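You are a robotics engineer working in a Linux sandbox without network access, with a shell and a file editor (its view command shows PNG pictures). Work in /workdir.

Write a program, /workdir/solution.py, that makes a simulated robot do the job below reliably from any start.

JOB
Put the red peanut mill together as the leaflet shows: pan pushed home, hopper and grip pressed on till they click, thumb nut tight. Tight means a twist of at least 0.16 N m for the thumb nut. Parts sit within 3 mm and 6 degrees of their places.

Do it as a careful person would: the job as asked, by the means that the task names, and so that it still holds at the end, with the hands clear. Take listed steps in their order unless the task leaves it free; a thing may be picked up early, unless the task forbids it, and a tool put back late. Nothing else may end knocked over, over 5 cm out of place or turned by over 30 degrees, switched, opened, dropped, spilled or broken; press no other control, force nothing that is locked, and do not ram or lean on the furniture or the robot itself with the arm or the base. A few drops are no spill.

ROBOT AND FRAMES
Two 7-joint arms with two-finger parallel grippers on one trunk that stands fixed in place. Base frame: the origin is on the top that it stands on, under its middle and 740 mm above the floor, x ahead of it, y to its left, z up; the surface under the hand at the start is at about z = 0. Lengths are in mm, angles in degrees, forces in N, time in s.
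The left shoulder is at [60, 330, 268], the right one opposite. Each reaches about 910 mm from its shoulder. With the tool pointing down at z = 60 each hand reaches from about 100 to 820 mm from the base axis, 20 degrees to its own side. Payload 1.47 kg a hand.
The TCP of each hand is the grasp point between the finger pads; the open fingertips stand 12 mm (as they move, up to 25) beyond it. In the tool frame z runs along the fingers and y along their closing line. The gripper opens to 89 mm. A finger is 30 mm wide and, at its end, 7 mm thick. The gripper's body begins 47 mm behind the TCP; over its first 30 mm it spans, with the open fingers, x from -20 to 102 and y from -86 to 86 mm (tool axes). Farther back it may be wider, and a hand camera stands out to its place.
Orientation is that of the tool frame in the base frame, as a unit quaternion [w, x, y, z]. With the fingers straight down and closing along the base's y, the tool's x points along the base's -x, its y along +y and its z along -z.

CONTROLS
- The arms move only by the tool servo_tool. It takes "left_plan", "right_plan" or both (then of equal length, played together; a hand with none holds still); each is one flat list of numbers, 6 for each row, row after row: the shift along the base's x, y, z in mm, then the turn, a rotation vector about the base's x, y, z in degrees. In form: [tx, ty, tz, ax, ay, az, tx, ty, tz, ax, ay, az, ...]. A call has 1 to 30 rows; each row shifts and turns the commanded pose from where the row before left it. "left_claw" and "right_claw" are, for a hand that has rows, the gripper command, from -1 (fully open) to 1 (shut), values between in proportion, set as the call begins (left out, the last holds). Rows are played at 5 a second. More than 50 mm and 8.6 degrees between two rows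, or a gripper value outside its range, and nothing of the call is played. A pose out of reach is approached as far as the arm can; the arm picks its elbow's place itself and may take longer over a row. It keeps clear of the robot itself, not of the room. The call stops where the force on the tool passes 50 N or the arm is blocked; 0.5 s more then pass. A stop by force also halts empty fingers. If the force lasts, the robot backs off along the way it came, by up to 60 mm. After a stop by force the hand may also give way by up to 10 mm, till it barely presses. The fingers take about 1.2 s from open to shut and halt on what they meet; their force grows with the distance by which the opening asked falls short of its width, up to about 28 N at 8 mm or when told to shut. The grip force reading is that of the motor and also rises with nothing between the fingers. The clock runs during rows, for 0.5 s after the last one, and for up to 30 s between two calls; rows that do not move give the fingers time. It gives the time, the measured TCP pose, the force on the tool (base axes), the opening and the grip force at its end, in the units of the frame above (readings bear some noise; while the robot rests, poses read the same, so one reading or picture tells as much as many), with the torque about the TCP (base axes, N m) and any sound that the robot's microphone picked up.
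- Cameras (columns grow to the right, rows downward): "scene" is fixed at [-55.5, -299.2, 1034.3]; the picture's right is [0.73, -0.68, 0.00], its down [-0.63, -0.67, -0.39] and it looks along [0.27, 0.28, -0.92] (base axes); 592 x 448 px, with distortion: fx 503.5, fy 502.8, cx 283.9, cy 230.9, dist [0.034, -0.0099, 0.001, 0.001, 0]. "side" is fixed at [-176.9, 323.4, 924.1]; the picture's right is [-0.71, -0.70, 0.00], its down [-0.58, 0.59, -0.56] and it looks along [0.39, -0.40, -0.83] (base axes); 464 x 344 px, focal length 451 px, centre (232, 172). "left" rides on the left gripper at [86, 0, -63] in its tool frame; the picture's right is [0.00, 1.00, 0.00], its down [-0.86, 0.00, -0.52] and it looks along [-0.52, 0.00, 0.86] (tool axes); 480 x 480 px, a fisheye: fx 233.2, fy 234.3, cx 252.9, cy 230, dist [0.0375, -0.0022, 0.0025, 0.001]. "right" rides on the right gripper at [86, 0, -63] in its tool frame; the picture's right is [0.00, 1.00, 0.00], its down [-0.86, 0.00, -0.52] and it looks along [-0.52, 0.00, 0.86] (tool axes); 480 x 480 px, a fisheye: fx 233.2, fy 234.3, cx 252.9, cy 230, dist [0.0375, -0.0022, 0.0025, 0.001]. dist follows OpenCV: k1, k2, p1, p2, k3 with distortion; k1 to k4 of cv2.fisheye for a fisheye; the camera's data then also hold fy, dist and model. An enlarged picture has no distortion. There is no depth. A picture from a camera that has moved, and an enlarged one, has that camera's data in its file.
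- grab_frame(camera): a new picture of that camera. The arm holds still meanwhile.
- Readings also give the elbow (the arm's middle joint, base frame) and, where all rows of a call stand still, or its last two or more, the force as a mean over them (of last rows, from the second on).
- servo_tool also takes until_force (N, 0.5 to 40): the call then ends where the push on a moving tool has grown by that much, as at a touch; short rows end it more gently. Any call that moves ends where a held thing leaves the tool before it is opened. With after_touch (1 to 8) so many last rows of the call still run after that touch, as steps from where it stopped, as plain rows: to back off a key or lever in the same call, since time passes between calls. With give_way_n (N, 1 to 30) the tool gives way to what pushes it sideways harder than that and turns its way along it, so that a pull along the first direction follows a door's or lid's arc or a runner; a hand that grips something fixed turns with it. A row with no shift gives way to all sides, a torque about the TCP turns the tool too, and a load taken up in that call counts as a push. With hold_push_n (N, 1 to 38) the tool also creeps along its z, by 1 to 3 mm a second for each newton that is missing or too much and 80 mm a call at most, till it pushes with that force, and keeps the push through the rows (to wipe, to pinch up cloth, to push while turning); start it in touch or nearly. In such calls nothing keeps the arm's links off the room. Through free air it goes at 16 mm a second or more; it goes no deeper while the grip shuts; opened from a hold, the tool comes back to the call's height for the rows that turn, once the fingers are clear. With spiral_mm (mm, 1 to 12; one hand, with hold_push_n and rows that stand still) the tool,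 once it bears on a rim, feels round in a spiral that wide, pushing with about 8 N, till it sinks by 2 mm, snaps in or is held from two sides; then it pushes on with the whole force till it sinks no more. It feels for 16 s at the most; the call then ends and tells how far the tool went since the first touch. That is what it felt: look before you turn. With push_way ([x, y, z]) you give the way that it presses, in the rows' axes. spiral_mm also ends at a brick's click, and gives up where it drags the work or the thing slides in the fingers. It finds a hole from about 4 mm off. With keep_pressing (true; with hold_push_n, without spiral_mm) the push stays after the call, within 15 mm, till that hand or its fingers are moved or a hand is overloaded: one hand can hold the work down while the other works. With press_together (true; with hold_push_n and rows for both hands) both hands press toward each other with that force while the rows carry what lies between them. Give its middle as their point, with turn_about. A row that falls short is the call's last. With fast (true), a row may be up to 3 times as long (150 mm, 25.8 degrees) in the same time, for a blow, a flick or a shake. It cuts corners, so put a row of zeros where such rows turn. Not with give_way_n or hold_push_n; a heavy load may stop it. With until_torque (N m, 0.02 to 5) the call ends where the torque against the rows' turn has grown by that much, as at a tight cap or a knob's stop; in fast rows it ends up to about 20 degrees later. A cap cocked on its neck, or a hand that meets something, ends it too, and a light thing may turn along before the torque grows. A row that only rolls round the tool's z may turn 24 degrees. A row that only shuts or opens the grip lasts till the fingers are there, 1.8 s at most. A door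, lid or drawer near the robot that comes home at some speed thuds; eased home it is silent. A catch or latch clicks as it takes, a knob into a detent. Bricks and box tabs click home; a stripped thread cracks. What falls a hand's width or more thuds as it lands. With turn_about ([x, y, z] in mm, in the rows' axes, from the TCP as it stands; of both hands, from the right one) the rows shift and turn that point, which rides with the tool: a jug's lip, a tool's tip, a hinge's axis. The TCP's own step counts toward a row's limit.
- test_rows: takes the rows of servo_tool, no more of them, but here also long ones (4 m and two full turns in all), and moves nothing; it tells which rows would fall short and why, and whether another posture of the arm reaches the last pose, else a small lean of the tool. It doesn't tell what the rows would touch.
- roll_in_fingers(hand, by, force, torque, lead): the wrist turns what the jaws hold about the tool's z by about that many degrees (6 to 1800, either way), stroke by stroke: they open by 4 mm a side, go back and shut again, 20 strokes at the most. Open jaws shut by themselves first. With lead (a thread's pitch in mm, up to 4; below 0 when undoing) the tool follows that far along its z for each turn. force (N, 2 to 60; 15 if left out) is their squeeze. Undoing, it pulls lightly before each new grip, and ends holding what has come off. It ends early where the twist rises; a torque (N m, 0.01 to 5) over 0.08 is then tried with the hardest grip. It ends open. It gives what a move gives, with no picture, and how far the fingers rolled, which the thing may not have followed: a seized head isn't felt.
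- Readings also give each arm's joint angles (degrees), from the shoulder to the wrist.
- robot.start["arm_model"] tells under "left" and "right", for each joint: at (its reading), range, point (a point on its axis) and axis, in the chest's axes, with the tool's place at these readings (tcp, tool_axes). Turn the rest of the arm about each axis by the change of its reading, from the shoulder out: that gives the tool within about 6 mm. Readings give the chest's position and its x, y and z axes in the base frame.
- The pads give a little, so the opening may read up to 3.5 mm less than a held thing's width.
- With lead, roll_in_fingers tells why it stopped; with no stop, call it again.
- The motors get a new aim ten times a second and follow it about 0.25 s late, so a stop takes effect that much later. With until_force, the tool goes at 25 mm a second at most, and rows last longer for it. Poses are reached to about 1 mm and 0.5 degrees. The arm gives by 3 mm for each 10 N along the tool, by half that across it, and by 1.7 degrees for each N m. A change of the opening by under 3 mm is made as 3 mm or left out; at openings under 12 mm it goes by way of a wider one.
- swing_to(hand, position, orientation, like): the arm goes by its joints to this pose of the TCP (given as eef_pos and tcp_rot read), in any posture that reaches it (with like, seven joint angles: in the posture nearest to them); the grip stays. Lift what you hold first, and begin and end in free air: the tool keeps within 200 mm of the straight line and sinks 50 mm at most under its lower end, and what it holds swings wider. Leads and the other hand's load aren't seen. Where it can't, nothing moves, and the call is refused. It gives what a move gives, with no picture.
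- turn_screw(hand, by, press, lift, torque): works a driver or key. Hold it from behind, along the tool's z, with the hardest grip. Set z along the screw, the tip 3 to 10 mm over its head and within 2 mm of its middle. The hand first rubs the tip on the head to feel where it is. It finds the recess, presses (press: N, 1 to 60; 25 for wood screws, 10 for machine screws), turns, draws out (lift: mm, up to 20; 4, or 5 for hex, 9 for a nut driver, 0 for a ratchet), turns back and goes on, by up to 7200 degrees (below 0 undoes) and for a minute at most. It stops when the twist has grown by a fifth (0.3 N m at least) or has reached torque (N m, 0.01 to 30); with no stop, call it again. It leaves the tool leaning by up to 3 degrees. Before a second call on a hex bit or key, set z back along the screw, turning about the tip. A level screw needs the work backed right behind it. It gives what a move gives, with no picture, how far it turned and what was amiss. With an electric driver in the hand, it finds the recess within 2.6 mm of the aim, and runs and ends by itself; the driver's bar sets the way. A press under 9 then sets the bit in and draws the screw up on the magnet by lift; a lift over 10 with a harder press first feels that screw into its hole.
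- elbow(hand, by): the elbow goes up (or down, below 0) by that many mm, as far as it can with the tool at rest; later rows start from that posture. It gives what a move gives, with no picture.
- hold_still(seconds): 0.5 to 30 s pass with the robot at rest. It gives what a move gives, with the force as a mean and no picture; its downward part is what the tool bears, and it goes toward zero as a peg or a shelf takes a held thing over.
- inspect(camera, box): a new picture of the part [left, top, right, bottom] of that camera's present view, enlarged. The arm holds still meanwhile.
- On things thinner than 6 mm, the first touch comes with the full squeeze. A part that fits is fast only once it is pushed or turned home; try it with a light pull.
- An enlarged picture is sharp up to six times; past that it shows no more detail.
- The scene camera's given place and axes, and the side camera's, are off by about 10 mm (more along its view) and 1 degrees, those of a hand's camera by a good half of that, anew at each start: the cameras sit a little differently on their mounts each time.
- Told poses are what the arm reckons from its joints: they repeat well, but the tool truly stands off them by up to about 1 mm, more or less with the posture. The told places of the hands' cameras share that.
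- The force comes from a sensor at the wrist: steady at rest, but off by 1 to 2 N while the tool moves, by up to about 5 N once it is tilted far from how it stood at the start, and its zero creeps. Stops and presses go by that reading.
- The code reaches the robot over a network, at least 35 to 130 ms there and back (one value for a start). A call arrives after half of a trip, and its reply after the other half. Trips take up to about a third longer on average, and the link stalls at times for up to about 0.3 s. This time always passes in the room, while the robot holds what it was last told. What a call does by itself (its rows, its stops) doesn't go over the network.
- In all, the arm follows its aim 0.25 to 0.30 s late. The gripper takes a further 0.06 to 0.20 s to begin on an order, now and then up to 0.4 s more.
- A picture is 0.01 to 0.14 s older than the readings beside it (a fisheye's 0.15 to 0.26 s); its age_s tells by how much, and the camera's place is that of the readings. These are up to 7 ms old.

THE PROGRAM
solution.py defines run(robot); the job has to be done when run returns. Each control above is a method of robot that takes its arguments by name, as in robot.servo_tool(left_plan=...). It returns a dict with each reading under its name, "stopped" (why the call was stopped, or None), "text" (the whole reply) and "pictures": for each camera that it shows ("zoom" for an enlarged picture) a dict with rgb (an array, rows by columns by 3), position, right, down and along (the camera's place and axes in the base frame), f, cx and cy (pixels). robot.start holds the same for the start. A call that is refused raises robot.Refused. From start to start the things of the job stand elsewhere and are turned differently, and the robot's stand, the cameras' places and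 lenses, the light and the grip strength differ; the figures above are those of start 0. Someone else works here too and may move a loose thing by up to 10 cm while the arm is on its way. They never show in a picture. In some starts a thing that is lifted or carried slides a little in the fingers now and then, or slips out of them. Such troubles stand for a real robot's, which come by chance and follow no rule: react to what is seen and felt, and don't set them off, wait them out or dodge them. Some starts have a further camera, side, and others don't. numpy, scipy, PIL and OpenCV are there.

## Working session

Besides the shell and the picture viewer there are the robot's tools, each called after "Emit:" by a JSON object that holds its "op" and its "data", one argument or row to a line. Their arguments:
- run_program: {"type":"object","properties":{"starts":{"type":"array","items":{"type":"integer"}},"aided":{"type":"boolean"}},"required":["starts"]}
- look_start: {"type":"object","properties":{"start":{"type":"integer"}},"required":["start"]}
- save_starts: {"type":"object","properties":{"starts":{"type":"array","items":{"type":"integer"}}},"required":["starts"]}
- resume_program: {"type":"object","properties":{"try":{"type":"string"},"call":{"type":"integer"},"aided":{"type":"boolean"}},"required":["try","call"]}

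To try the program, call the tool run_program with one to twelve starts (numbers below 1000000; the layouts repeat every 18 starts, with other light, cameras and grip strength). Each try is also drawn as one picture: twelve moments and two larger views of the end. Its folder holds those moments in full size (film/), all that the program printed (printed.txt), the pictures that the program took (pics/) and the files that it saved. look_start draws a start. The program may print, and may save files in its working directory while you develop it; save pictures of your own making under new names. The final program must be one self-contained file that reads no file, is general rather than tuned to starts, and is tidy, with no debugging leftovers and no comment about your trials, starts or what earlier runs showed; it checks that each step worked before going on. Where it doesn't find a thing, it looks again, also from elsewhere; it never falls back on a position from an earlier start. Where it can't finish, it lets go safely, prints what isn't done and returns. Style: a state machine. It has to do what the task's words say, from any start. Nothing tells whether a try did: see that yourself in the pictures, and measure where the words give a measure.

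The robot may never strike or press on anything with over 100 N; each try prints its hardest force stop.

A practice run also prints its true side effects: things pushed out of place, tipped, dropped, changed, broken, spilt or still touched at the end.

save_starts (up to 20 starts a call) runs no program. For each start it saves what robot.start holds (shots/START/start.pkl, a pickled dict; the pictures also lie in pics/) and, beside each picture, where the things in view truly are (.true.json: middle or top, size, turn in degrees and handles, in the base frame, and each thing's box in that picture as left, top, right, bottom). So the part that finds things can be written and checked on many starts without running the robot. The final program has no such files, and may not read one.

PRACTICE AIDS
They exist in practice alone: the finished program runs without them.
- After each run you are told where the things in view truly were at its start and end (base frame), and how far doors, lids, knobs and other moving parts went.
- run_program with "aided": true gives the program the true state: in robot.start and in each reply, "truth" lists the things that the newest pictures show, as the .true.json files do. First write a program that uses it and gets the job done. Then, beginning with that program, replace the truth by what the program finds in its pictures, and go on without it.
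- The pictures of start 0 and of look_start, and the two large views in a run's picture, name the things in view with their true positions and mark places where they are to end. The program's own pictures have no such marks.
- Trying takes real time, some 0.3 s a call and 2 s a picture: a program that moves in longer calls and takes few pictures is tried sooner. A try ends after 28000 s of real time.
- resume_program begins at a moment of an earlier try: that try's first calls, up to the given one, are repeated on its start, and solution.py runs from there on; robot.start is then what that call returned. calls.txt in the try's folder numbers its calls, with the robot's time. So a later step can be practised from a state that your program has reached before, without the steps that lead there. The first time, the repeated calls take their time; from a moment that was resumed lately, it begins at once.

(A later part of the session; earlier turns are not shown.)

```bash
cd /workdir && cat src/e_space.py src/f_find.py src/g1_world.py src/g2_locate.py
```

```text
# ---------------------------------------------------------------- keeping clear

def fill(x0, x1, y0, y1, z0, z1, radius, margin):
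    """Rows of a centre and a radius: spheres that fill a box, and a margin round it."""
    rows = [np.linspace(a + 0.8 * radius, b - 0.8 * radius, 1 + int(np.ceil((b - a - 1.6 * radius) / 1.4 / radius)))
            if b - a > 2 * radius else [(a + b) / 2] for a, b in ((x0, x1), (y0, y1), (z0, z1))]
    return np.array([(*centre, radius + margin) for centre in itertools.product(*rows)])


PAD_BALLS = np.vstack([fill(-15, 15, 0, 7, -9, 0, 3.5, 0.3), fill(-15, 15, 0, 12.5, -38, -7, 6.25, 0.5)])
SHELL_BALLS = np.vstack([fill(-24, 28, -52, 52, -72, -47, 9, 2), fill(-32, 34, -54, 54, -160, -68, 22, 3),
                         fill(73, 110, -13, 13, -102, -63, 10, 4), fill(35, 75, -12, 12, -130, -95, 14, 3),
                         fill(-57, -30, -25, 25, -125, -80, 13.5, 3), fill(-38, 38, -52, 52, -185, -145, 25, 3)])
HULL_BALLS = np.array([(0, 25, -5, 38), (0, -25, -5, 38), (0, 50, -60, 42), (0, -50, -60, 42), (0, 0, -115, 66),
                       (88, 0, -84, 34), (-42, 0, -102, 36), (0, 0, -165, 54)], float)


def pad_balls(opening):
    pad = PAD_BALLS + (0, opening / 2, fingertip(opening), 0)
    return np.vstack([pad, pad * (1, -1, 1, 1)])


def shell_balls(opening):
    """The gripper behind its pads."""
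    knuckle = [np.interp(opening, (0, 44, 89), values) for values in ((0, 0, 0), (39, 58, 74), (-42, -52, -68))]
    links = np.c_[np.linspace((0, opening / 2 + 15, fingertip(opening) - 40), knuckle, 4), np.full(4, 15.0)]
    return np.vstack([links, links * (1, -1, 1, 1), SHELL_BALLS])


def gripper_balls(opening):
    return np.vstack([pad_balls(opening), shell_balls(opening)])


@functools.cache
def body_balls(body):
    balls = fill(*np.ravel([body.low, body.high], "F"), 5.5, 1)
    return balls[body.distance(balls[:, :3]) < 2]


def carried(poses, balls):
    """The spheres at each of the poses."""
    poses = np.reshape(poses, (-1, 4, 4))
    centres = balls[:, :3] @ poses[:, :3, :3].transpose(0, 2, 1) + poses[:, None, :3, 3]
    return np.concatenate([centres, np.broadcast_to(balls[:, 3:], (len(poses), len(balls), 1))], 2)


def room_among(things, balls, most=25.0):
    """For each set of spheres, how far it is from the things (body, pose), up to a limit."""
    centres, radii = balls[..., :3].reshape(-1, 3), balls[..., 3].ravel()
    room = np.full(len(radii), float(most))
    for group in (np.flatnonzero(radii <= 18), np.flatnonzero(radii > 18)):
        if len(group):
            points, size = centres[group], radii[group]
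            limit = size.max() + most
            low, high = points.min(0) - limit, points.max(0) + limit
            for body, at in things:
                middle, half = apply(at, body.centre), np.abs(at[:3, :3]) @ (body.high - body.centre)
                if np.all((middle + half > low) & (middle - half < high)):
                    room[group] = np.minimum(room[group], body.distance(apply(inv(at), points), limit) - size)
    return room.reshape(balls.shape[:2]).min(1)


def room_between(balls, others):
    """For each set of spheres, how far it is from the other spheres."""
    others = others if others.ndim == 3 else others[None]
    apart = np.linalg.norm(balls[:, :, None, :3] - others[:, None, :, :3], axis=3)
    return (apart - balls[:, :, None, 3] - others[:, None, :, 3]).min((1, 2))


def whole_arm(arm, q):
    tools, links = arm.balls(q)
    return np.concatenate([links, carried(tools, HULL_BALLS)], 1)


def arm_room(arm, q, things):
    """How far the links are from the things, and the wrist and hand from the upper arm."""
    balls = whole_arm(arm, q)
    return np.minimum(room_among(things, balls[:, 3:11]), room_between(balls[:, 8:], balls[:, :3]) + 10)


def reach(arm, ways, things):
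    """For each way (poses that the tool goes through) the least strain, and the posture to begin it in."""
    costs, firsts = np.full(len(ways), np.inf), np.zeros((len(ways), 7))
    wrists = ways[:, :, :3, 3] - 200 * ways[:, :, :3, 2]
    near = np.flatnonzero(np.linalg.norm(wrists - arm.points[0], axis=2).max(1) < 720)
    if not len(near):
        return costs, firsts
    index, first = arm.postures(ways[near, 0])
    index, q, cost = near[index], first, np.zeros(len(first))
    for station in range(ways.shape[1]):
        if not len(q):
            return costs, firsts
        q, reached = arm.solve(ways[index, station], q, 8)
        room = arm_room(arm, q, things)
        cost = np.maximum(cost, arm.strain(q) + np.maximum(0, 20 - room) / 15)
        good = reached & (arm.margin(q) > 4) & (room > 3)
        index, first, q, cost = index[good], first[good], q[good], cost[good]
    order = np.argsort(-cost)
    costs[index[order]], firsts[index[order]] = cost[order], first[order]
    return costs, firsts


class Router:
    """Finds swings that take an arm from one posture to another, clear of the things and the other arm."""

    def __init__(self, arm, things, balls, other):
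        self.arm, self.things, self.balls, self.other = arm, things, balls, other

    def room(self, q):
        hand = room_among(self.things, carried(self.arm.chain(q)[0], self.balls))
        apart = room_between(whole_arm(self.arm, q), self.other)
        return np.min([hand, arm_room(self.arm, q, self.things) + 8, apart], 0)

    def clear(self, a, b):
        """Whether the swing keeps its distance; near its ends it needs no more than they have."""
        for spacing in (12.0, 1.5):
            q = np.linspace(a, b, 3 + int(np.abs(b - a).max() / spacing))
            room, tcp = self.room(q), self.arm.chain(q)[0][:, :3, 3]
            needed = [room[end] - 2 + 0.12 * np.linalg.norm(tcp - tcp[end], axis=1) for end in (0, -1)]
            if np.any(room < np.minimum(np.minimum(*needed), 16)):
                return False
        return True

    def raised(self, q, heights):
        tool = self.arm.chain(q)[0][0]
        higher, reached = self.arm.solve(np.array([shift(z=h) @ tool for h in heights]), q, 16, 0.3)
        return [each for each in higher[reached & (self.room(higher) > 12)] if self.clear(q, each)]

    def pieces(self, a, b):
        """The swing cut into pieces that neither sag nor stray far from a straight line."""
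        tcp = self.arm.chain(np.linspace(a, b, 13))[0][:, :3, 3]
        stray = np.linalg.norm(np.cross(tcp - tcp[0], unit(tcp[-1] - tcp[0])), axis=1).max()
        if stray < 120 and tcp[:, 2].min() > min(tcp[0, 2], tcp[-1, 2]) - 25 and np.abs(b - a).max() < 170:
            return [b]
        return self.pieces(a, (a + b) / 2) + self.pieces((a + b) / 2, b)

    def stops(self, start, goal):
        """Lists of postures to go by, the plainest first."""
        yield []
        ups, downs = (self.raised(q, (50, 110, 190, 280)) for q in (start, goal))
        pairs = itertools.product([[]] + [[q] for q in ups], [[]] + [[q] for q in downs])
        lifts = sorted((a + b for a, b in pairs), key=lambda way: sum(self.arm.chain(q)[0][0, 2, 3] for q in way))
        yield from lifts[1:]
        a, b = (ups or [start])[-1], (downs or [goal])[-1]
        middles = (a + b) / 2 + np.random.default_rng(0).normal(size=(300, 7)) * (35, 25, 25, 25, 35, 30, 40)
        middles = middles[(self.arm.margin(middles) > 3) & (self.room(middles) > 20)]
        for middle in sorted(middles, key=lambda q: np.linalg.norm(q - (a + b) / 2))[:60]:
            yield ups[-1:] + [middle] + downs[-1:]

    def route(self, start, goal):
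        for stops in self.stops(start, goal):
            legs = list(itertools.pairwise([start, *stops, goal]))
            if all(self.clear(*leg) for leg in legs):
                return [q for leg in legs for q in self.pieces(*leg)]
        return None


# ---------------------------------------------------------------- finding things

BENCH = np.array([(-80.0, -640.0), (720.0, 640.0)])


class Chart:
    """The edges of some views, sorted by direction and laid onto level planes over the table."""

    CELL, LEVEL, WAYS = 2.0, 4.0, 8

    def __init__(self, views, bounds=BENCH):
        self.low = bounds[0]
        self.size = tuple(((bounds[1] - bounds[0]) / self.CELL).astype(int))
        self.sheets = [sheet for sheet in map(self.flatten, views) if sheet]
        self.layers = {}

    def flatten(self, view):
        """A view's edges as if they lay on the table, on a grid of 1 mm."""
        def grid(low, high, cell):
            xy = np.stack(np.meshgrid(*(np.arange(a, b, cell) for a, b in zip(low, high))), 2)
            uv = view.project(np.c_[xy.reshape(-1, 2), np.zeros(xy.size // 2)])
            return xy, uv.reshape(xy.shape).astype(np.float32), view.covers(uv).reshape(xy.shape[:2])

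        xy, _, seen = grid(self.low - 60, self.low + np.array(self.size) * self.CELL + 60, 10)
        if not seen.any():
            return None
        low = xy[seen].min(0) - 10
        _, uv, seen = grid(low, xy[seen].max(0) + 10, 1)
        zoom = view.scale(np.r_[xy.mean((0, 1)), 0])
        tones = cv2.GaussianBlur(view.tones(), (0, 0), max(0.5, 0.5 * zoom))
        flat = cv2.GaussianBlur(cv2.remap(tones, uv, None, cv2.INTER_LINEAR), (0, 0), 0.7)
        gx, gy = (cv2.Sobel(flat, cv2.CV_32F, *d, scale=1 / 8) for d in ((1, 0), (0, 1)))
        xx, xy, yy = ((a * b).sum(2) for a, b in ((gx, gx), (gx, gy), (gy, gy)))
        noise = np.clip(np.median(np.sqrt(xx + yy)[seen]), 0.004, 0.012)
        ways = []
        for c, s in arc(1, 0, 180, count=self.WAYS + 1)[:-1]:
            across = c * c * xx + 2 * c * s * xy + s * s * yy
            strength = np.sqrt(np.maximum(0, across - 6 * (xx + yy - across) - 2 * noise ** 2))
            ways.append(cv2.dilate((250 * seen * strength / (strength + 4 * noise)).astype(np.uint8), np.ones((3, 3))))
        return view.eye, low, ways, seen.astype(np.uint8)

    def layer(self, level):
        if level not in self.layers:
            total, most = np.zeros((2, self.WAYS, *self.size[::-1]), np.uint16)
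            count = np.zeros(self.size[::-1], np.uint16)
            for eye, low, ways, seen in self.sheets:
                grow = eye[2] / (eye[2] - level * self.LEVEL)
                warp = np.c_[np.eye(2) * grow * self.CELL, eye[:2] + (self.low - eye[:2]) * grow - low]
                laid = [cv2.warpAffine(m, warp, self.size, flags=cv2.INTER_LINEAR | cv2.WARP_INVERSE_MAP)
                        for m in ways + [seen]]
                total, most, count = total + laid[:-1], np.maximum(most, laid[:-1]), count + laid[-1]
            self.layers[level] = ((most + total // np.maximum(count, 1)) // 2).astype(np.uint8)
        return self.layers[level]

    def match(self, rows):
        """How well edges (rows of a point and a direction) fit when shifted to each cell."""
        total = np.zeros(self.size[::-1], np.uint16)
        cells = np.rint(rows[:, :3] / (self.CELL, self.CELL, self.LEVEL)).astype(int)
        ways = np.rint(np.arctan2(rows[:, 3], -rows[:, 4]) / np.pi * self.WAYS).astype(int) % self.WAYS
        width, height = self.size
        for (x, y, level), way in zip(cells, ways):
            if abs(x) < width and abs(y) < height:
                total[max(0, -y):height - max(0, y), max(0, -x):width - max(0, x)] += \
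                    self.layer(level)[way, max(0, y):height + min(0, y), max(0, x):width + min(0, x)]
        return total.astype(np.float32) / (250 * len(rows))

    def search(self, body, attitude, yaws, heights, count, allowed=None):
        """The best matches of a body that rests in an attitude, as scores and poses."""
        rest = shift(z=-apply(attitude, body.creases[:, :3])[:, 2].min()) @ attitude
        rest = pose(-apply(rest, body.centre) * (1, 1, 0)) @ rest
        eye = apply(inv(rest), (0, 0, 450))
        rows = body.edges(eye)
        rows = rows[~body.hides(rows[:, :3], eye) & (np.abs(rows[:, 3:] @ rest[2, :3]) < 0.75)]
        rows = rows[np.random.default_rng(0).permutation(len(rows))[:70 if len(yaws) > 6 else 200]]
        placings = [shift(z=z) @ turn(EZ, yaw) @ rest for yaw in yaws for z in heights]
        best, which = np.zeros(self.size[::-1], np.float32), np.zeros(self.size[::-1], int)
        for i, T in enumerate(placings):
            score = self.match(np.c_[apply(T, rows[:, :3]), rows[:, 3:] @ T[:3, :3].T])
            which[score > best] = i
            best = np.maximum(best, score)
        y, x = np.nonzero((best >= cv2.dilate(best, np.ones((9, 9)))) & (best > 0.3 * best.max()))
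        poses = np.array([pose((*(self.low + self.CELL * np.array(cell)), 0)) @ placings[i]
                          for *cell, i in zip(x, y, which[y, x])]).reshape(-1, 4, 4)
        order = np.argsort(-best[y, x])
        if allowed and len(order):
            order = order[allowed(poses[order])]
        return [(float(best[y[i], x[i]]), poses[i]) for i in order[:count]]


def best_views(views, point, things):
    """The three sharpest of the views that have a point well in sight."""
    def shows(view):
        hidden = any(body.hides(apply(inv(at), [point]), apply(inv(at), view.eye))[0] for body, at in things)
        return view.covers(view.project(point), 14 * view.scale(point))[0] and not hidden

    return sorted(filter(shows, views), key=lambda view: -view.scale(point))[:3]


def best_fit(body, guesses, views, spread, others=(), **options):
    fits = [Fit([(body, np.eye(4))], guess, views, spread, others, **options) for guess in guesses]
    return max(fits, key=lambda fit: fit.score)


# ---------------------------------------------------------------- what is known of the bench

UPRIGHT = np.eye(4)
FIXTURES = [(TABLE, UPRIGHT), (STAND, UPRIGHT), (FOOT, shift(60, 330)), (FOOT, shift(60, -330)),
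            (Body([block(-600, 900, 690, 1200, 0, 1200, False)]), UPRIGHT)]
BACK_WALL = Body([block(193, 400, -1200, 1200, 0, 1200, False), block(-35, 400, -1200, 1200, 600, 1200, False)])
CLUTTER = Body([block(-90, 900, 570, 1200, 0, 130, False), block(-90, 900, -1200, -570, 0, 130, False)])
UNSEEN = [(BACK_WALL, shift(450)),
          (Body([Prism([[(440, 0), (900, 0), (900, 270), (586, 270)]], -900, 900, False)]), turn(EX, 90))]
PARTS_TOP = 105.0
PARTS_LAYER = Body([block(60, 900, -900, 900, 0, PARTS_TOP, False)])
FLOOR = (TABLE, BODIES["board"], BODIES["fittings"])


class World:
    def __init__(self):
        self.mill = self.board = self.leaflet = None
        self.loose = {}
        self.seats = {"mill": np.eye(4)}
        self.square = 0.0

    def assembly(self, without=None):
        """The mill and what is on it, in the mill's frame."""
        return [(BODIES[name], seat) for name, seat in self.seats.items() if name != without]

    def mounted(self, without=None):
        return [(body, self.mill @ seat) for body, seat in self.assembly(without)]

    def seat(self, name):
        """Where a part goes now: the crank follows the auger's square and the grip the crank's pin."""
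        if name == "crank":
            return SEATS[name] @ turn(EZ, self.square)
        if name == "grip":
            return self.seats["crank"] @ inv(SEATS["crank"]) @ SEATS[name]
        return SEATS[name]

    def furniture(self):
        if self.board is None or self.leaflet is None:
            return FIXTURES + UNSEEN
        return FIXTURES + [(BODIES["board"], self.board), (BODIES["fittings"], self.board),
                           (CLUTTER, shift(y=self.board[1, 3])), (BODIES["leaflet"], self.leaflet),
                           (BACK_WALL, self.leaflet @ turn(EX, -90))]

    def things(self, without=None):
        """Everything that is known to stand on the bench."""
        loose = [(BODIES[name], at) for name, at in self.loose.items() if name != without]
        return self.furniture() + loose + self.mounted(without)

    def hazards(self):
        """What a swinging arm keeps clear of: it stays above any place where a part might lie."""
        if self.mill is None:
            return self.furniture() + [(PARTS_LAYER, UPRIGHT), (PARTS_LAYER, shift(z=70))]
        return self.things() + [(PARTS_LAYER, UPRIGHT)]


def level(T, height):
    """The pose set upright at a height."""
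    return pose((*T[:2, 3], height)) @ turn(EZ, heading(T[:3, 0]))


def find_mill(views):
    body, fits = BODIES["mill"], []
    for view in views:
        red = (view.rgb[..., 0] > 2.0 * view.rgb[..., 1] + 8) & (view.rgb[..., 2] > 0.7 * view.rgb[..., 1])
        if red.mean() > 0.02:
            for _, guess in Chart([view]).search(body, UPRIGHT, range(0, 360, 5), [BOARD_TOP], 2):
                spins = [guess @ turn(EZ, spin) for spin in (0, 90, 180, 270)]
                fit = best_fit(body, spins, [view], (5, 5, 8, 0.8, 0.8, 3))
                if view.covers(view.project(apply(fit.pose, body.centre)), 40)[0]:
                    fits.append(fit)
    fit = max(fits, key=lambda fit: fit.score, default=None)
    return level(fit.pose, BOARD_TOP) if fit and fit.score > 0.3 else None


def find_furniture(chart, views, others):
    """The poses of the board and of the leaflet behind it."""
    matches = chart.search(BODIES["board"], UPRIGHT, np.arange(-102, -78, 0.5), [0], 3)
    board = best_fit(BODIES["board"], [at for _, at in matches], views, (4, 4, 0, 0, 0, 0.7), others, play=2)

    def behind(poses):
        gaps = np.array([apply(inv(board.pose) @ at, [(0, -210, 0), (0, 210, 0)])[:, 1].min() for at in poses]) - 140
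        return (gaps > 12) & (gaps < 150)

    lower_edge = Body([block(-1, 1, -210, 210, 0, 2)], 4.0)
    matches = chart.search(lower_edge, UPRIGHT, np.arange(-8, 8.1, 0.5), [0], 3, behind)
    guesses = [at @ shift(y=y) @ turn(EX, 90) for _, at in matches for y in (-20, 0, 20)]
    leaflet = best_fit(BODIES["leaflet"], guesses, views, (2, 7, 0, 0, 0, 0.5), others, play=2)
    if min(board.score, leaflet.score) < 0.3:
        raise Trouble("the board or the leaflet wasn't made out")
    return board.pose, leaflet.pose


# How a part is likely to rest: its tilt, the step of its turns about the vertical, and its heights.
RESTS = {"pan": [(0, 5, (0, 8))], "hopper": [(0, 360, (0, 8))], "cover": [(0, 360, (0, 4, 8))],
         "crank": [(0, 5, (0, 8, 16))], "burr": [(0, 15, (0, 8))], "auger": [(0, 360, (0, 8)), (90, 8, (0, 8))],
         "nut": [(0, 360, (0, 8)), (45, 30, (0,))], "grip": [(83, 15, (0, 8))]}


def find_part(name, chart, views, world, count, shunned=()):
    """Fits of a part, the best first, at places that nothing else takes up."""
    body, things, fits = BODIES[name], world.things(name), []
    core = body_balls(body) * (1, 1, 1, 0)
    core = core[body.distance(core[:, :3]) < 0.5]
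    solids = [(each, at) for each, at in things if each not in FLOOR]

    def free(poses):
        middles = (poses @ np.r_[body.centre, 1])[:, :3]
        taken = [np.linalg.norm(middles - point, axis=1) < 20 for point in shunned]
        for part, at in world.loose.items():
            inside = np.abs(apply(inv(at), middles) - BODIES[part].centre) < BODIES[part].high - BODIES[part].centre
            taken.append(inside.all(1) & (part != name))
        return (room_among(solids, carried(poses, core)) > -1.5) & ~np.any(taken, 0)

    for tilt, step, heights in RESTS[name]:
        for score, guess in chart.search(body, turn(EY, tilt), range(0, 360, step), heights, count, free):
            clear = best_views(views, apply(guess, body.centre), solids)
            fit = Fit([(body, UPRIGHT)], guess, clear, (2.5, 2.5, 3, 9, 9, 4), things)
            fits.append((fit.score + score, fit))
    return [fit for _, fit in sorted(fits, key=lambda pair: -pair[0]) if fit.score > 0.15]
```

```bash
cd /workdir && cat src/h_scout.py src/i_plan.py
```

```text
# ---------------------------------------------------------------- moving and looking

class Scout:
    """Moves the arms through free air and looks at things."""

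    def __init__(self, rig, world):
        self.rig, self.world = rig, world
        self.load = dict.fromkeys(HANDS)

    def balls(self, hand):
        balls = gripper_balls(self.rig.opening(hand))
        if self.load[hand]:
            name, grasp, _ = self.load[hand]
            balls = np.vstack([balls, carried(inv(grasp), body_balls(BODIES[name]))[0]])
        return balls

    def arm_balls(self, hand):
        return whole_arm(self.rig.arms[hand], self.rig.joints(hand))[0]

    def travel(self, hand, posture):
        """Swings to a posture; tells whether there was a way."""
        router = Router(self.rig.arms[hand], self.world.hazards(), self.balls(hand), self.arm_balls(other(hand)))
        route = router.route(self.rig.joints(hand), posture)
        try:
            for stop in route or ():
                self.rig.swing(hand, stop)
        except Refusal:
            return False
        return route is not None

    def aim(self, hand, point, distances, slants, dislike=None, shun=None):
        """Points the camera at a point; slant is the line of sight's angle from the vertical.

        dislike gives a cost for each camera place; shun are spheres that the arm has to leave room for.
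        """
        arm, mount, things = self.rig.arms[hand], self.rig.mounts[hand], self.world.hazards()
        sight = unit(mount[:3, :3] @ (0, -0.3, 1))
        tools = np.array([pose(point) @ tool_down((0, 0, 0), yaw, slant - angle(sight, EZ)) @
                          pose(-mount[:3, 3] - distance * sight)
                          for yaw in range(0, 360, 20) for slant in slants for distance in distances])
        tools = tools[room_among(things, carried(tools, self.balls(hand))) > 20]
        costs, postures = reach(arm, tools[:, None], things)
        others = self.arm_balls(other(hand))
        others = others if shun is None else np.vstack([others, shun])
        costs[room_between(whole_arm(arm, postures), others) < 25] = np.inf
        eyes = (tools @ mount)[:, :3, 3]
        line = point + np.linspace(0.25, 1, 16)[:, None] * (eyes - point)[:, None]
        line = np.concatenate([line, np.full((*line.shape[:2], 1), 6.0)], 2)
        screens = [(body, at) for body, at in things if body is not PARTS_LAYER]
        costs += 3 * (room_among(screens, line) < 0) + 3 * (room_between(line, others) < -10)
        costs += np.abs(postures - self.rig.joints(hand)).max(1, initial=0) / 400 + (dislike(eyes) if dislike else 0)
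        return any(self.travel(hand, postures[i]) for i in np.argsort(costs)[:5] if np.isfinite(costs[i]))

    def overview(self, hand, x, y, slants=(-8, 0, 8, 16), distance=400):
        """A view of a patch of the table with the tool's pose, if the hand can get there."""
        point = np.array([x, y, 0.0])
        if not self.aim(hand, point, [distance], slants, lambda eyes: np.linalg.norm((eyes - point)[:, :2], axis=1) / 150):
            return []
        return [(hand, self.rig.tool(hand), self.rig.look(hand, point, 0.55 * distance))]

    def retire(self, hand):
        """Takes an arm out to its own side."""
        return self.aim(hand, np.array([330, 400 * side(hand), 0.0]), [380, 440], (0, 12))

    def sweep(self):
        for hand in HANDS + HANDS[:1]:
            if abs(self.rig.tool(hand)[1, 3]) < 300:
                self.retire(hand)
        return [shot for hand in HANDS for x, y in ((400, 110), (140, 110), (150, 370), (400, 370))
                for shot in self.overview(hand, x, y * side(hand))]

    def calibrate(self, hand):
        """Finds out how the camera truly sits on the hand, from the mill as seen from several sides."""
        sightings, tools = [], []
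        for bearing, slant in ((0, 45), (-70, 40), (70, 40), (180, 8)):
            point = apply(self.world.mill, (0, -15, 60))
            wanted = turn(EZ, bearing + 90 * side(hand))[:2, 0]
            if self.aim(hand, point, [270, 320], [slant], lambda eyes: -8 * unit((eyes - point)[:, :2]) @ wanted):
                view = self.rig.look(hand, point, 115)
                fit = Fit(self.world.assembly(), self.world.mill, [view], (9, 9, 9, 0.8, 0.8, 2))
                if fit.score > 0.3:
                    sightings.append((self.rig.tool(hand), fit))
        self.retire(hand)
        if len(sightings) < 3:
            raise Trouble(f"the {hand} camera didn't see the mill from enough sides")
        self.rig.mounts[hand], self.world.mill, miss = solve_mount(sightings, self.rig.mounts[hand], self.world.mill)

    def make_way(self, hand, point):
        """Takes the other arm aside if it is near a point that this hand is to go to."""
        if np.linalg.norm((self.arm_balls(other(hand))[7:, :2] - point[:2]), axis=1).min() < 280:
            self.retire(other(hand))

    def close_views(self, point, radius):
        """Two views of a point from different sides."""
        views, hand = [], HANDS[int(point[1] < 0)]
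        self.make_way(hand, point)

        def dislike(eyes):
            return sum(6 * np.abs(unit((eyes - point)[:, :2]) @ unit((view.eye - point)[:2]) + 0.3) for view in views)

        for _ in range(2):
            if self.aim(hand, point, [215, 260], [22, 35], lambda eyes: dislike(eyes) + (eyes - point)[:, 2] / 60):
                views.append(self.rig.look(hand, point, radius))
        return views

    def examine(self, name, guess, again=True):
        """The part's pose if a close look finds it at about the guess."""
        body, point, things = BODIES[name], apply(guess, BODIES[name].centre), self.world.things(name)
        views = self.close_views(point, body.radius + 25)
        chart = Chart(views, point[:2] + np.array([(-90, -90), (90, 90)]))
        guesses = [guess] + [fit.pose for fit in find_part(name, chart, views, self.world, 2)[:2]]
        fit = best_fit(body, guesses, views, (2, 2, 2, 7, 7, 4), things)
        for _ in range(3 if fit.score > 0.15 else 0):
            tilted = [fit.pose @ turn(axis, 16, body.centre) for axis in (EX, -EX, EY, -EY)]
            rival = best_fit(body, tilted, views, (2, 2, 2, 6, 6, 4), things)
            if rival.score < fit.score + 0.02:
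                break
            fit = rival
        if fit.score < 0.35:
            return None
        if np.linalg.norm(apply(fit.pose, body.centre) - point) > 22:
            return self.examine(name, fit.pose, False) if again else None
        return fit.pose if min(fit.scores) > 0.22 else None

    def locate(self, name, views, chart):
        """Looks closely at the places where the views seem to show the part; tells whether it was at one."""
        for fit in find_part(name, chart, views, self.world, 4)[:4]:
            found = self.examine(name, fit.pose)
            if found is not None:
                self.world.loose[name] = found
                return True
        return False


# ---------------------------------------------------------------- choosing grasps and ways

ALL_ROUND = tuple(range(0, 360, 15))
GAPE = 14.0
LIFT = 128.0
ENTRY_HEIGHT = 184.0

# Where the pads may bear on a part: the contact's middle, its half height, the part's width there,
# the headings that the tool may take, and what it costs to hold the part there.
Hold = namedtuple("Hold", "middle span width headings cost")
HOLDS = {"pan": [Hold((0, -17, 22), 12, 14, (90, 270), 0), Hold((0, 14, 20), 15, 52, (90, 270), 0.3),
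                 Hold((0, 38, 20), 15, 52, (90, 270), 0.6)],
         "burr": [Hold((0, 0, 18), 5, 51, ALL_ROUND, 0)],
         "auger": [Hold((0, 0, 69), 12, 18.8, ALL_ROUND, 0)],
         "hopper": [Hold((0, 0, 42), 14, 59, ALL_ROUND, 0)],
         "cover": [Hold((0, 0, 12), 4.5, 59, ALL_ROUND, 0)],
         "crank": [Hold((0, 0, 5), 5, 29, ALL_ROUND, 0), Hold((35, 0, 5), 5, 14, (0, 180), 0.8)],
         "nut": [Hold((0, 0, 9.5), 5.5, 26.8, ALL_ROUND, 0)],
         "grip": [Hold((0, 0, 27), 3.5, 29, ALL_ROUND, 0)]}

# The turn about its axis after which a part fits again, and how far from its seat it is lined up.
PERIODS = {"pan": 360, "burr": 180, "auger": 15, "hopper": 15, "cover": 15, "crank": 360, "nut": 15, "grip": 15}
GATES = {"pan": (0, -82, 1.5), "burr": (0, 0, 18), "auger": (0, 0, 108), "hopper": (0, 0, 18), "cover": (0, 0, 34),
         "crank": (0, 0, 25), "nut": (0, 0, 16), "grip": (0, 0, 22)}

# Where the hand may leave a part, from its seat, and what that costs.
STOPS = {"pan": [((0, -short, 1.5), short / 60) for short in (0, 20, 40, 60)], "nut": [((0, 0, 9), 0)]}

# Where fingertips push a part home: the point, the direction, their opening, the tool's headings and its tilts.
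Push = namedtuple("Push", "point way opening headings tilts")
PUSHES = {"pan": [Push((0, -30, 17), EY, 0, (0, 90, 180, 270), (-30, -15, 0, 15, 30, 45)),
                  Push((0, -10, 17), EY, 22, (90, 270), (-30, -15, 0, 15, 30))],
          "hopper": [Push((0, 0, 56), -EZ, 46, ALL_ROUND, (0,))], "grip": [Push((0, 0, 38), -EZ, 0, ALL_ROUND, (0,))]}

# A target has paths for a part with their costs, the turn after which the part fits again, and
# whether it lies in the mill or is a free spot where the part is set down to be taken anew.
Target = namedtuple("Target", "paths period in_mill")
Grasp = namedtuple("Grasp", "name pose width")
Option = namedtuple("Option", "cost hand posture way detail")


@functools.cache
def grasp_table(name, hold):
    """Tool poses in the part's frame, with their costs, leans, headings and numbers for their kinds."""
    line = np.linspace(-hold.span, hold.span, 21)
    table = []
    for kind, (lean, aside, depth) in enumerate(itertools.product(
            range(-165, 181, 15), (0, -7, 7, -12, 12), (1.5, 3, 4.5, 7, 11, 16))):
        tool = tool_down((0, 0, 0), 0, lean) @ shift(aside, 0, depth)
        x, _, z = apply(inv(tool), np.outer(line, EZ)).T
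        borne = np.mean(np.clip(np.min([15 - np.abs(x), -z, 38 + z], 0) / 3, 0, 1)) * 2 * hold.span
        if borne > min(5.5, 0.9 * hold.span):
            cost = hold.cost + 8 / borne + abs(aside) / 60 + depth / 100 + (lean > 0) * 0.2
            table += [(pose(hold.middle) @ turn(EZ, yaw) @ tool @ shift(z=-fingertip(hold.width)), cost, lean, yaw, kind)
                      for yaw in hold.headings]
    return [np.array(column) for column in zip(*table)]


def raised(poses, offsets):
    poses = np.array(poses, float)
    poses[..., :3, 3] += offsets
    return poses


def approach(tools):
    """The ways down to some tool poses, the last stretch in the plane of the pads."""
    closing = tools[..., :3, 1]
    near = raised(tools, 50 * unit(EZ - closing[..., 2:] * closing))
    return np.stack([raised(near, EZ * (LIFT - near[..., 2, 3:] + tools[..., 2, 3:])), near, tools], -3)


def stations(ways, spacing=30.0):
    """Poses all along the ways, from their ends back."""
    yield ways[:, -1]
    for leg in reversed(range(ways.shape[1] - 1)):
        a, b = ways[:, leg + 1], ways[:, leg]
        count = int(np.ceil(np.linalg.norm((a - b)[:, :3, 3], axis=1).max(initial=0) / spacing))
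        yield from (a + (b - a) * (i + 1) / count for i in range(count))


def tightness(costs, things, poses, balls, least, enough):
    """The costs, raised where the spheres come near the things at any of the poses."""
    extra = np.where(np.isfinite(costs), 0, np.inf)
    for at in poses:
        alive = np.flatnonzero(np.isfinite(extra))
        if len(alive):
            room = room_among(things, carried(at[alive], balls), enough)
            near = (np.maximum(0, enough - room) / (enough - least)) ** 2
            extra[alive] = np.maximum(extra[alive], np.where(room < least, np.inf, near))
    return costs + extra


def gripper_tightness(costs, things, ways, opening):
    costs = tightness(costs, things, stations(ways), pad_balls(opening), 1.0, 3.5)
    return tightness(costs, things, stations(ways), shell_balls(opening), 2, 12)


def grasp_tightness(costs, things, ways, width):
    costs = tightness(costs, things, [ways[:, -1]], pad_balls(width), 0.8, 2.5)
    return gripper_tightness(costs, things, ways, width + GAPE)


def slant_cost(tools):
    """Fingers that point down are best; they never point upward."""
    down = -tools[:, 2, 2]
    return np.where(down > -0.2, 1.5 * (1 - down), np.inf)


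def least_of(labels, costs):
    """For each entry, the least cost among those with its label."""
    least = np.full(labels.max() + 1, np.inf)
    np.minimum.at(least, labels, costs)
    return least[labels]


def leading(labels, costs, count):
    """Whether each entry is among the cheapest few of those with its label."""
    order = np.lexsort((costs, labels))
    rank = np.empty(len(order), int)
    rank[order] = np.arange(len(order)) - np.searchsorted(labels[order], labels[order])
    return (rank < count) & np.isfinite(costs)


def cheapest(options):
    return sorted(options, key=lambda option: option.cost)


class Planner:
    def __init__(self, arms, world):
        self.arms, self.world = arms, world

    def shared_reach(self, hand, ways, costs, attitudes, things):
        """The costs with the arm's strain, worked out once for each attitude of the tool."""
        alive = np.flatnonzero(np.isfinite(costs))
        _, first, back = np.unique(attitudes[alive], return_index=True, return_inverse=True)
        costs = costs.copy()
        costs[alive] += reach(self.arms[hand], ways[alive[first]], things)[0][back]
        return costs

    def options(self, hands, ways, costs, things, details, most=48):
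        """The cheapest of some ways that an arm can follow."""
        best = np.argsort(costs)[:min(most, np.isfinite(costs).sum())]
        return cheapest(Option(costs[i] + strain, hand, posture, ways[i], details[i]) for hand in hands
                        for i, strain, posture in zip(best, *reach(self.arms[hand], ways[best], things))
                        if strain < np.inf)

    def seating(self, name):
        """The part's place in the mill as a target; the crank is turned to its heading once it is on."""
        seat = self.world.seat(name)
        gate = seat @ pose(GATES[name])
        entry = raised(gate, EZ * (ENTRY_HEIGHT - gate[2, 3]))
        return Target([(self.world.mill @ np.array([entry, gate, seat @ pose(stop)] + [SEATS[name]] * (name == "crank")),
                        cost) for stop, cost in STOPS.get(name, [((0, 0, 0), 0)])], PERIODS[name], True)

    def staging(self, name):
        """Free spots on the board, on either side, as a target."""
        body, things = BODIES[name], [thing for thing in self.world.things(name) if thing[0] not in FLOOR[:2]]
        spots = apply(self.world.board, [(x, y, BOARD_TOP) for x in range(-260, 261, 20) for y in range(-100, 101, 20)])
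        balls = np.c_[spots, np.full(len(spots), np.hypot(*(body.high - body.centre)[:2]))]
        crowding = 60 - room_among(things, balls[:, None], 60)
        paths = []
        for hand in HANDS:
            costs = crowding / 12 + np.linalg.norm(spots[:, :2] - (350, 150 * side(hand)), axis=1) / 100
            spot = pose(spots[costs.argmin()] - body.centre * (1, 1, 0))
            paths.append((np.array([shift(z=height) @ spot for height in (LIFT, 20, 0)]), costs.min() / 3))
        return Target(paths, 15, False)

    def fitting_costs(self, name, target, path, grasps, width, costs):
        """What it costs to bring a part along a path and to draw the hand away."""
        ways, things = path @ grasps[:, None], self.world.things(name)
        costs = costs + slant_cost(ways[:, -1])
        if name == "nut" and target.in_mill:
            costs[(grasps[:, 2, 2] > -0.998) | (np.hypot(*grasps[:, :2, 3].T) > 2.5)] = np.inf
        if name == "pan" and target.in_mill and len(path) > 1:
            rest = [(body, at) for body, at in things if body is not BODIES["mill"]]
            costs += tightness(np.zeros(1), rest, stations(path[None]), body_balls(BODIES[name]), 2, 6)
            costs = gripper_tightness(costs, things, approach(ways[:, -1]), width + GAPE)
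        return ways, grasp_tightness(costs, things, ways, width)

    def picks(self, name, place, target):
        """Ways to pick a part up with a grasp in which it can be brought to the target."""
        return cheapest(option for hold in HOLDS[name] for option in self.picks_at(name, place, target, hold))

    def picks_at(self, name, place, target, hold):
        things, own = self.world.things(name), [(BODIES[name], place)]
        grasps, priors, leans, yaws, kinds = grasp_table(name, hold)
        attitudes, twins = leans * 360 + yaws, kinds * 360 + yaws % target.period
        ways, kept = approach(place @ grasps), True

        def wanted(costs):
            return np.where(np.isfinite(least_of(twins, costs)), 0, np.inf)

        # The first round weighs only the ways' ends, and keeps the best few grasps of each attitude.
        for start in (2, 0):
            costs = np.where(kept, priors + slant_cost(ways[:, -1]), np.inf)
            costs = tightness(costs, own, [ways[:, -1]], pad_balls(hold.width), -1.3, -1)
            costs = grasp_tightness(costs, things, ways[:, start:], hold.width)
            costs = tightness(costs, own, stations(ways[:, start:]), gripper_balls(hold.width + GAPE), 2, 4)
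            fittings = [self.fitting_costs(name, target, path[start:], grasps, hold.width, wanted(costs) + cost)
                        for path, cost in target.paths]
            kept = leading(attitudes, costs + least_of(twins, np.min([each for _, each in fittings], 0)), 2)
        for hand in HANDS:
            total = self.shared_reach(hand, ways, np.where(kept, costs, np.inf), attitudes, things)
            total += least_of(twins, np.min([self.shared_reach(hand, inward, each + wanted(total), attitudes, things)
                                             for inward, each in fittings], 0))
            total[~leading(attitudes, total, 1)] = np.inf
            picking = reach(self.arms[hand], ways[best := np.argsort(total)[:10]], things)
            yield from (Option(total[i], hand, posture, ways[i], Grasp(name, grasps[i], hold.width))
                        for i, strain, posture in zip(best, *picking) if total[i] + strain < np.inf)

    def fittings(self, hand, grasp, target):
        """Ways to bring the held part to the target; on the board it may be set down somewhat tilted."""
        body, found = BODIES[grasp.name], []
        turns = np.array([turn(EZ, spin, body.centre * (not target.in_mill)) for spin in range(0, 360, target.period)])
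        for (path, cost), tilt in itertools.product(target.paths, (0,) if target.in_mill else (0, -15, 15, -30, 30)):
            lean = turn(grasp.pose[:3, 1], tilt, body.centre)
            about = turns @ shift(z=-apply(lean, body.creases[:, :3])[:, 2].min()) @ lean
            ways, costs = self.fitting_costs(grasp.name, target, path, about @ grasp.pose, grasp.width, cost + abs(tilt) / 4)
            found += self.options([hand], ways, costs, self.world.things(grasp.name), path @ about[:, None])
        return cheapest(found)

    def pushes(self, name, short):
        """Ways to push a part home, or nearer to it, that stands short of its seat."""
        seat, things, found = self.world.mill @ self.world.seat(name), self.world.things(name), []
        for push, left in itertools.product(PUSHES[name], (0, 15, 35)[:1 + (short > 25) + (short > 45)]):
            tools = np.array([pose(push.point) @ turn(EX, tilt) @ tool_down((0, 0, 0), yaw) @
                              shift(z=-fingertip(push.opening)) for tilt in push.tilts for yaw in push.headings])
            for _ in range(20):
                overlap = -room_among([(BODIES[name], UPRIGHT)], carried(tools, pad_balls(push.opening)))
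                tools = raised(tools, -np.outer(np.maximum(0, overlap), push.way))
            ready, end = (seat @ raised(tools, -push.way * back) for back in (short + 7, left))
            ways = np.concatenate([approach(ready)[:, ::2], end[:, None]], 1)
            costs = gripper_tightness(slant_cost(ready) / 3 + left / 15, things, ways, push.opening)
            costs = tightness(costs, [(BODIES[name], UPRIGHT)], [tools], shell_balls(push.opening), 2, 6)
            found += self.options(HANDS, ways, costs, things, [(push.opening, left)] * len(ways))
        return cheapest(found)
```

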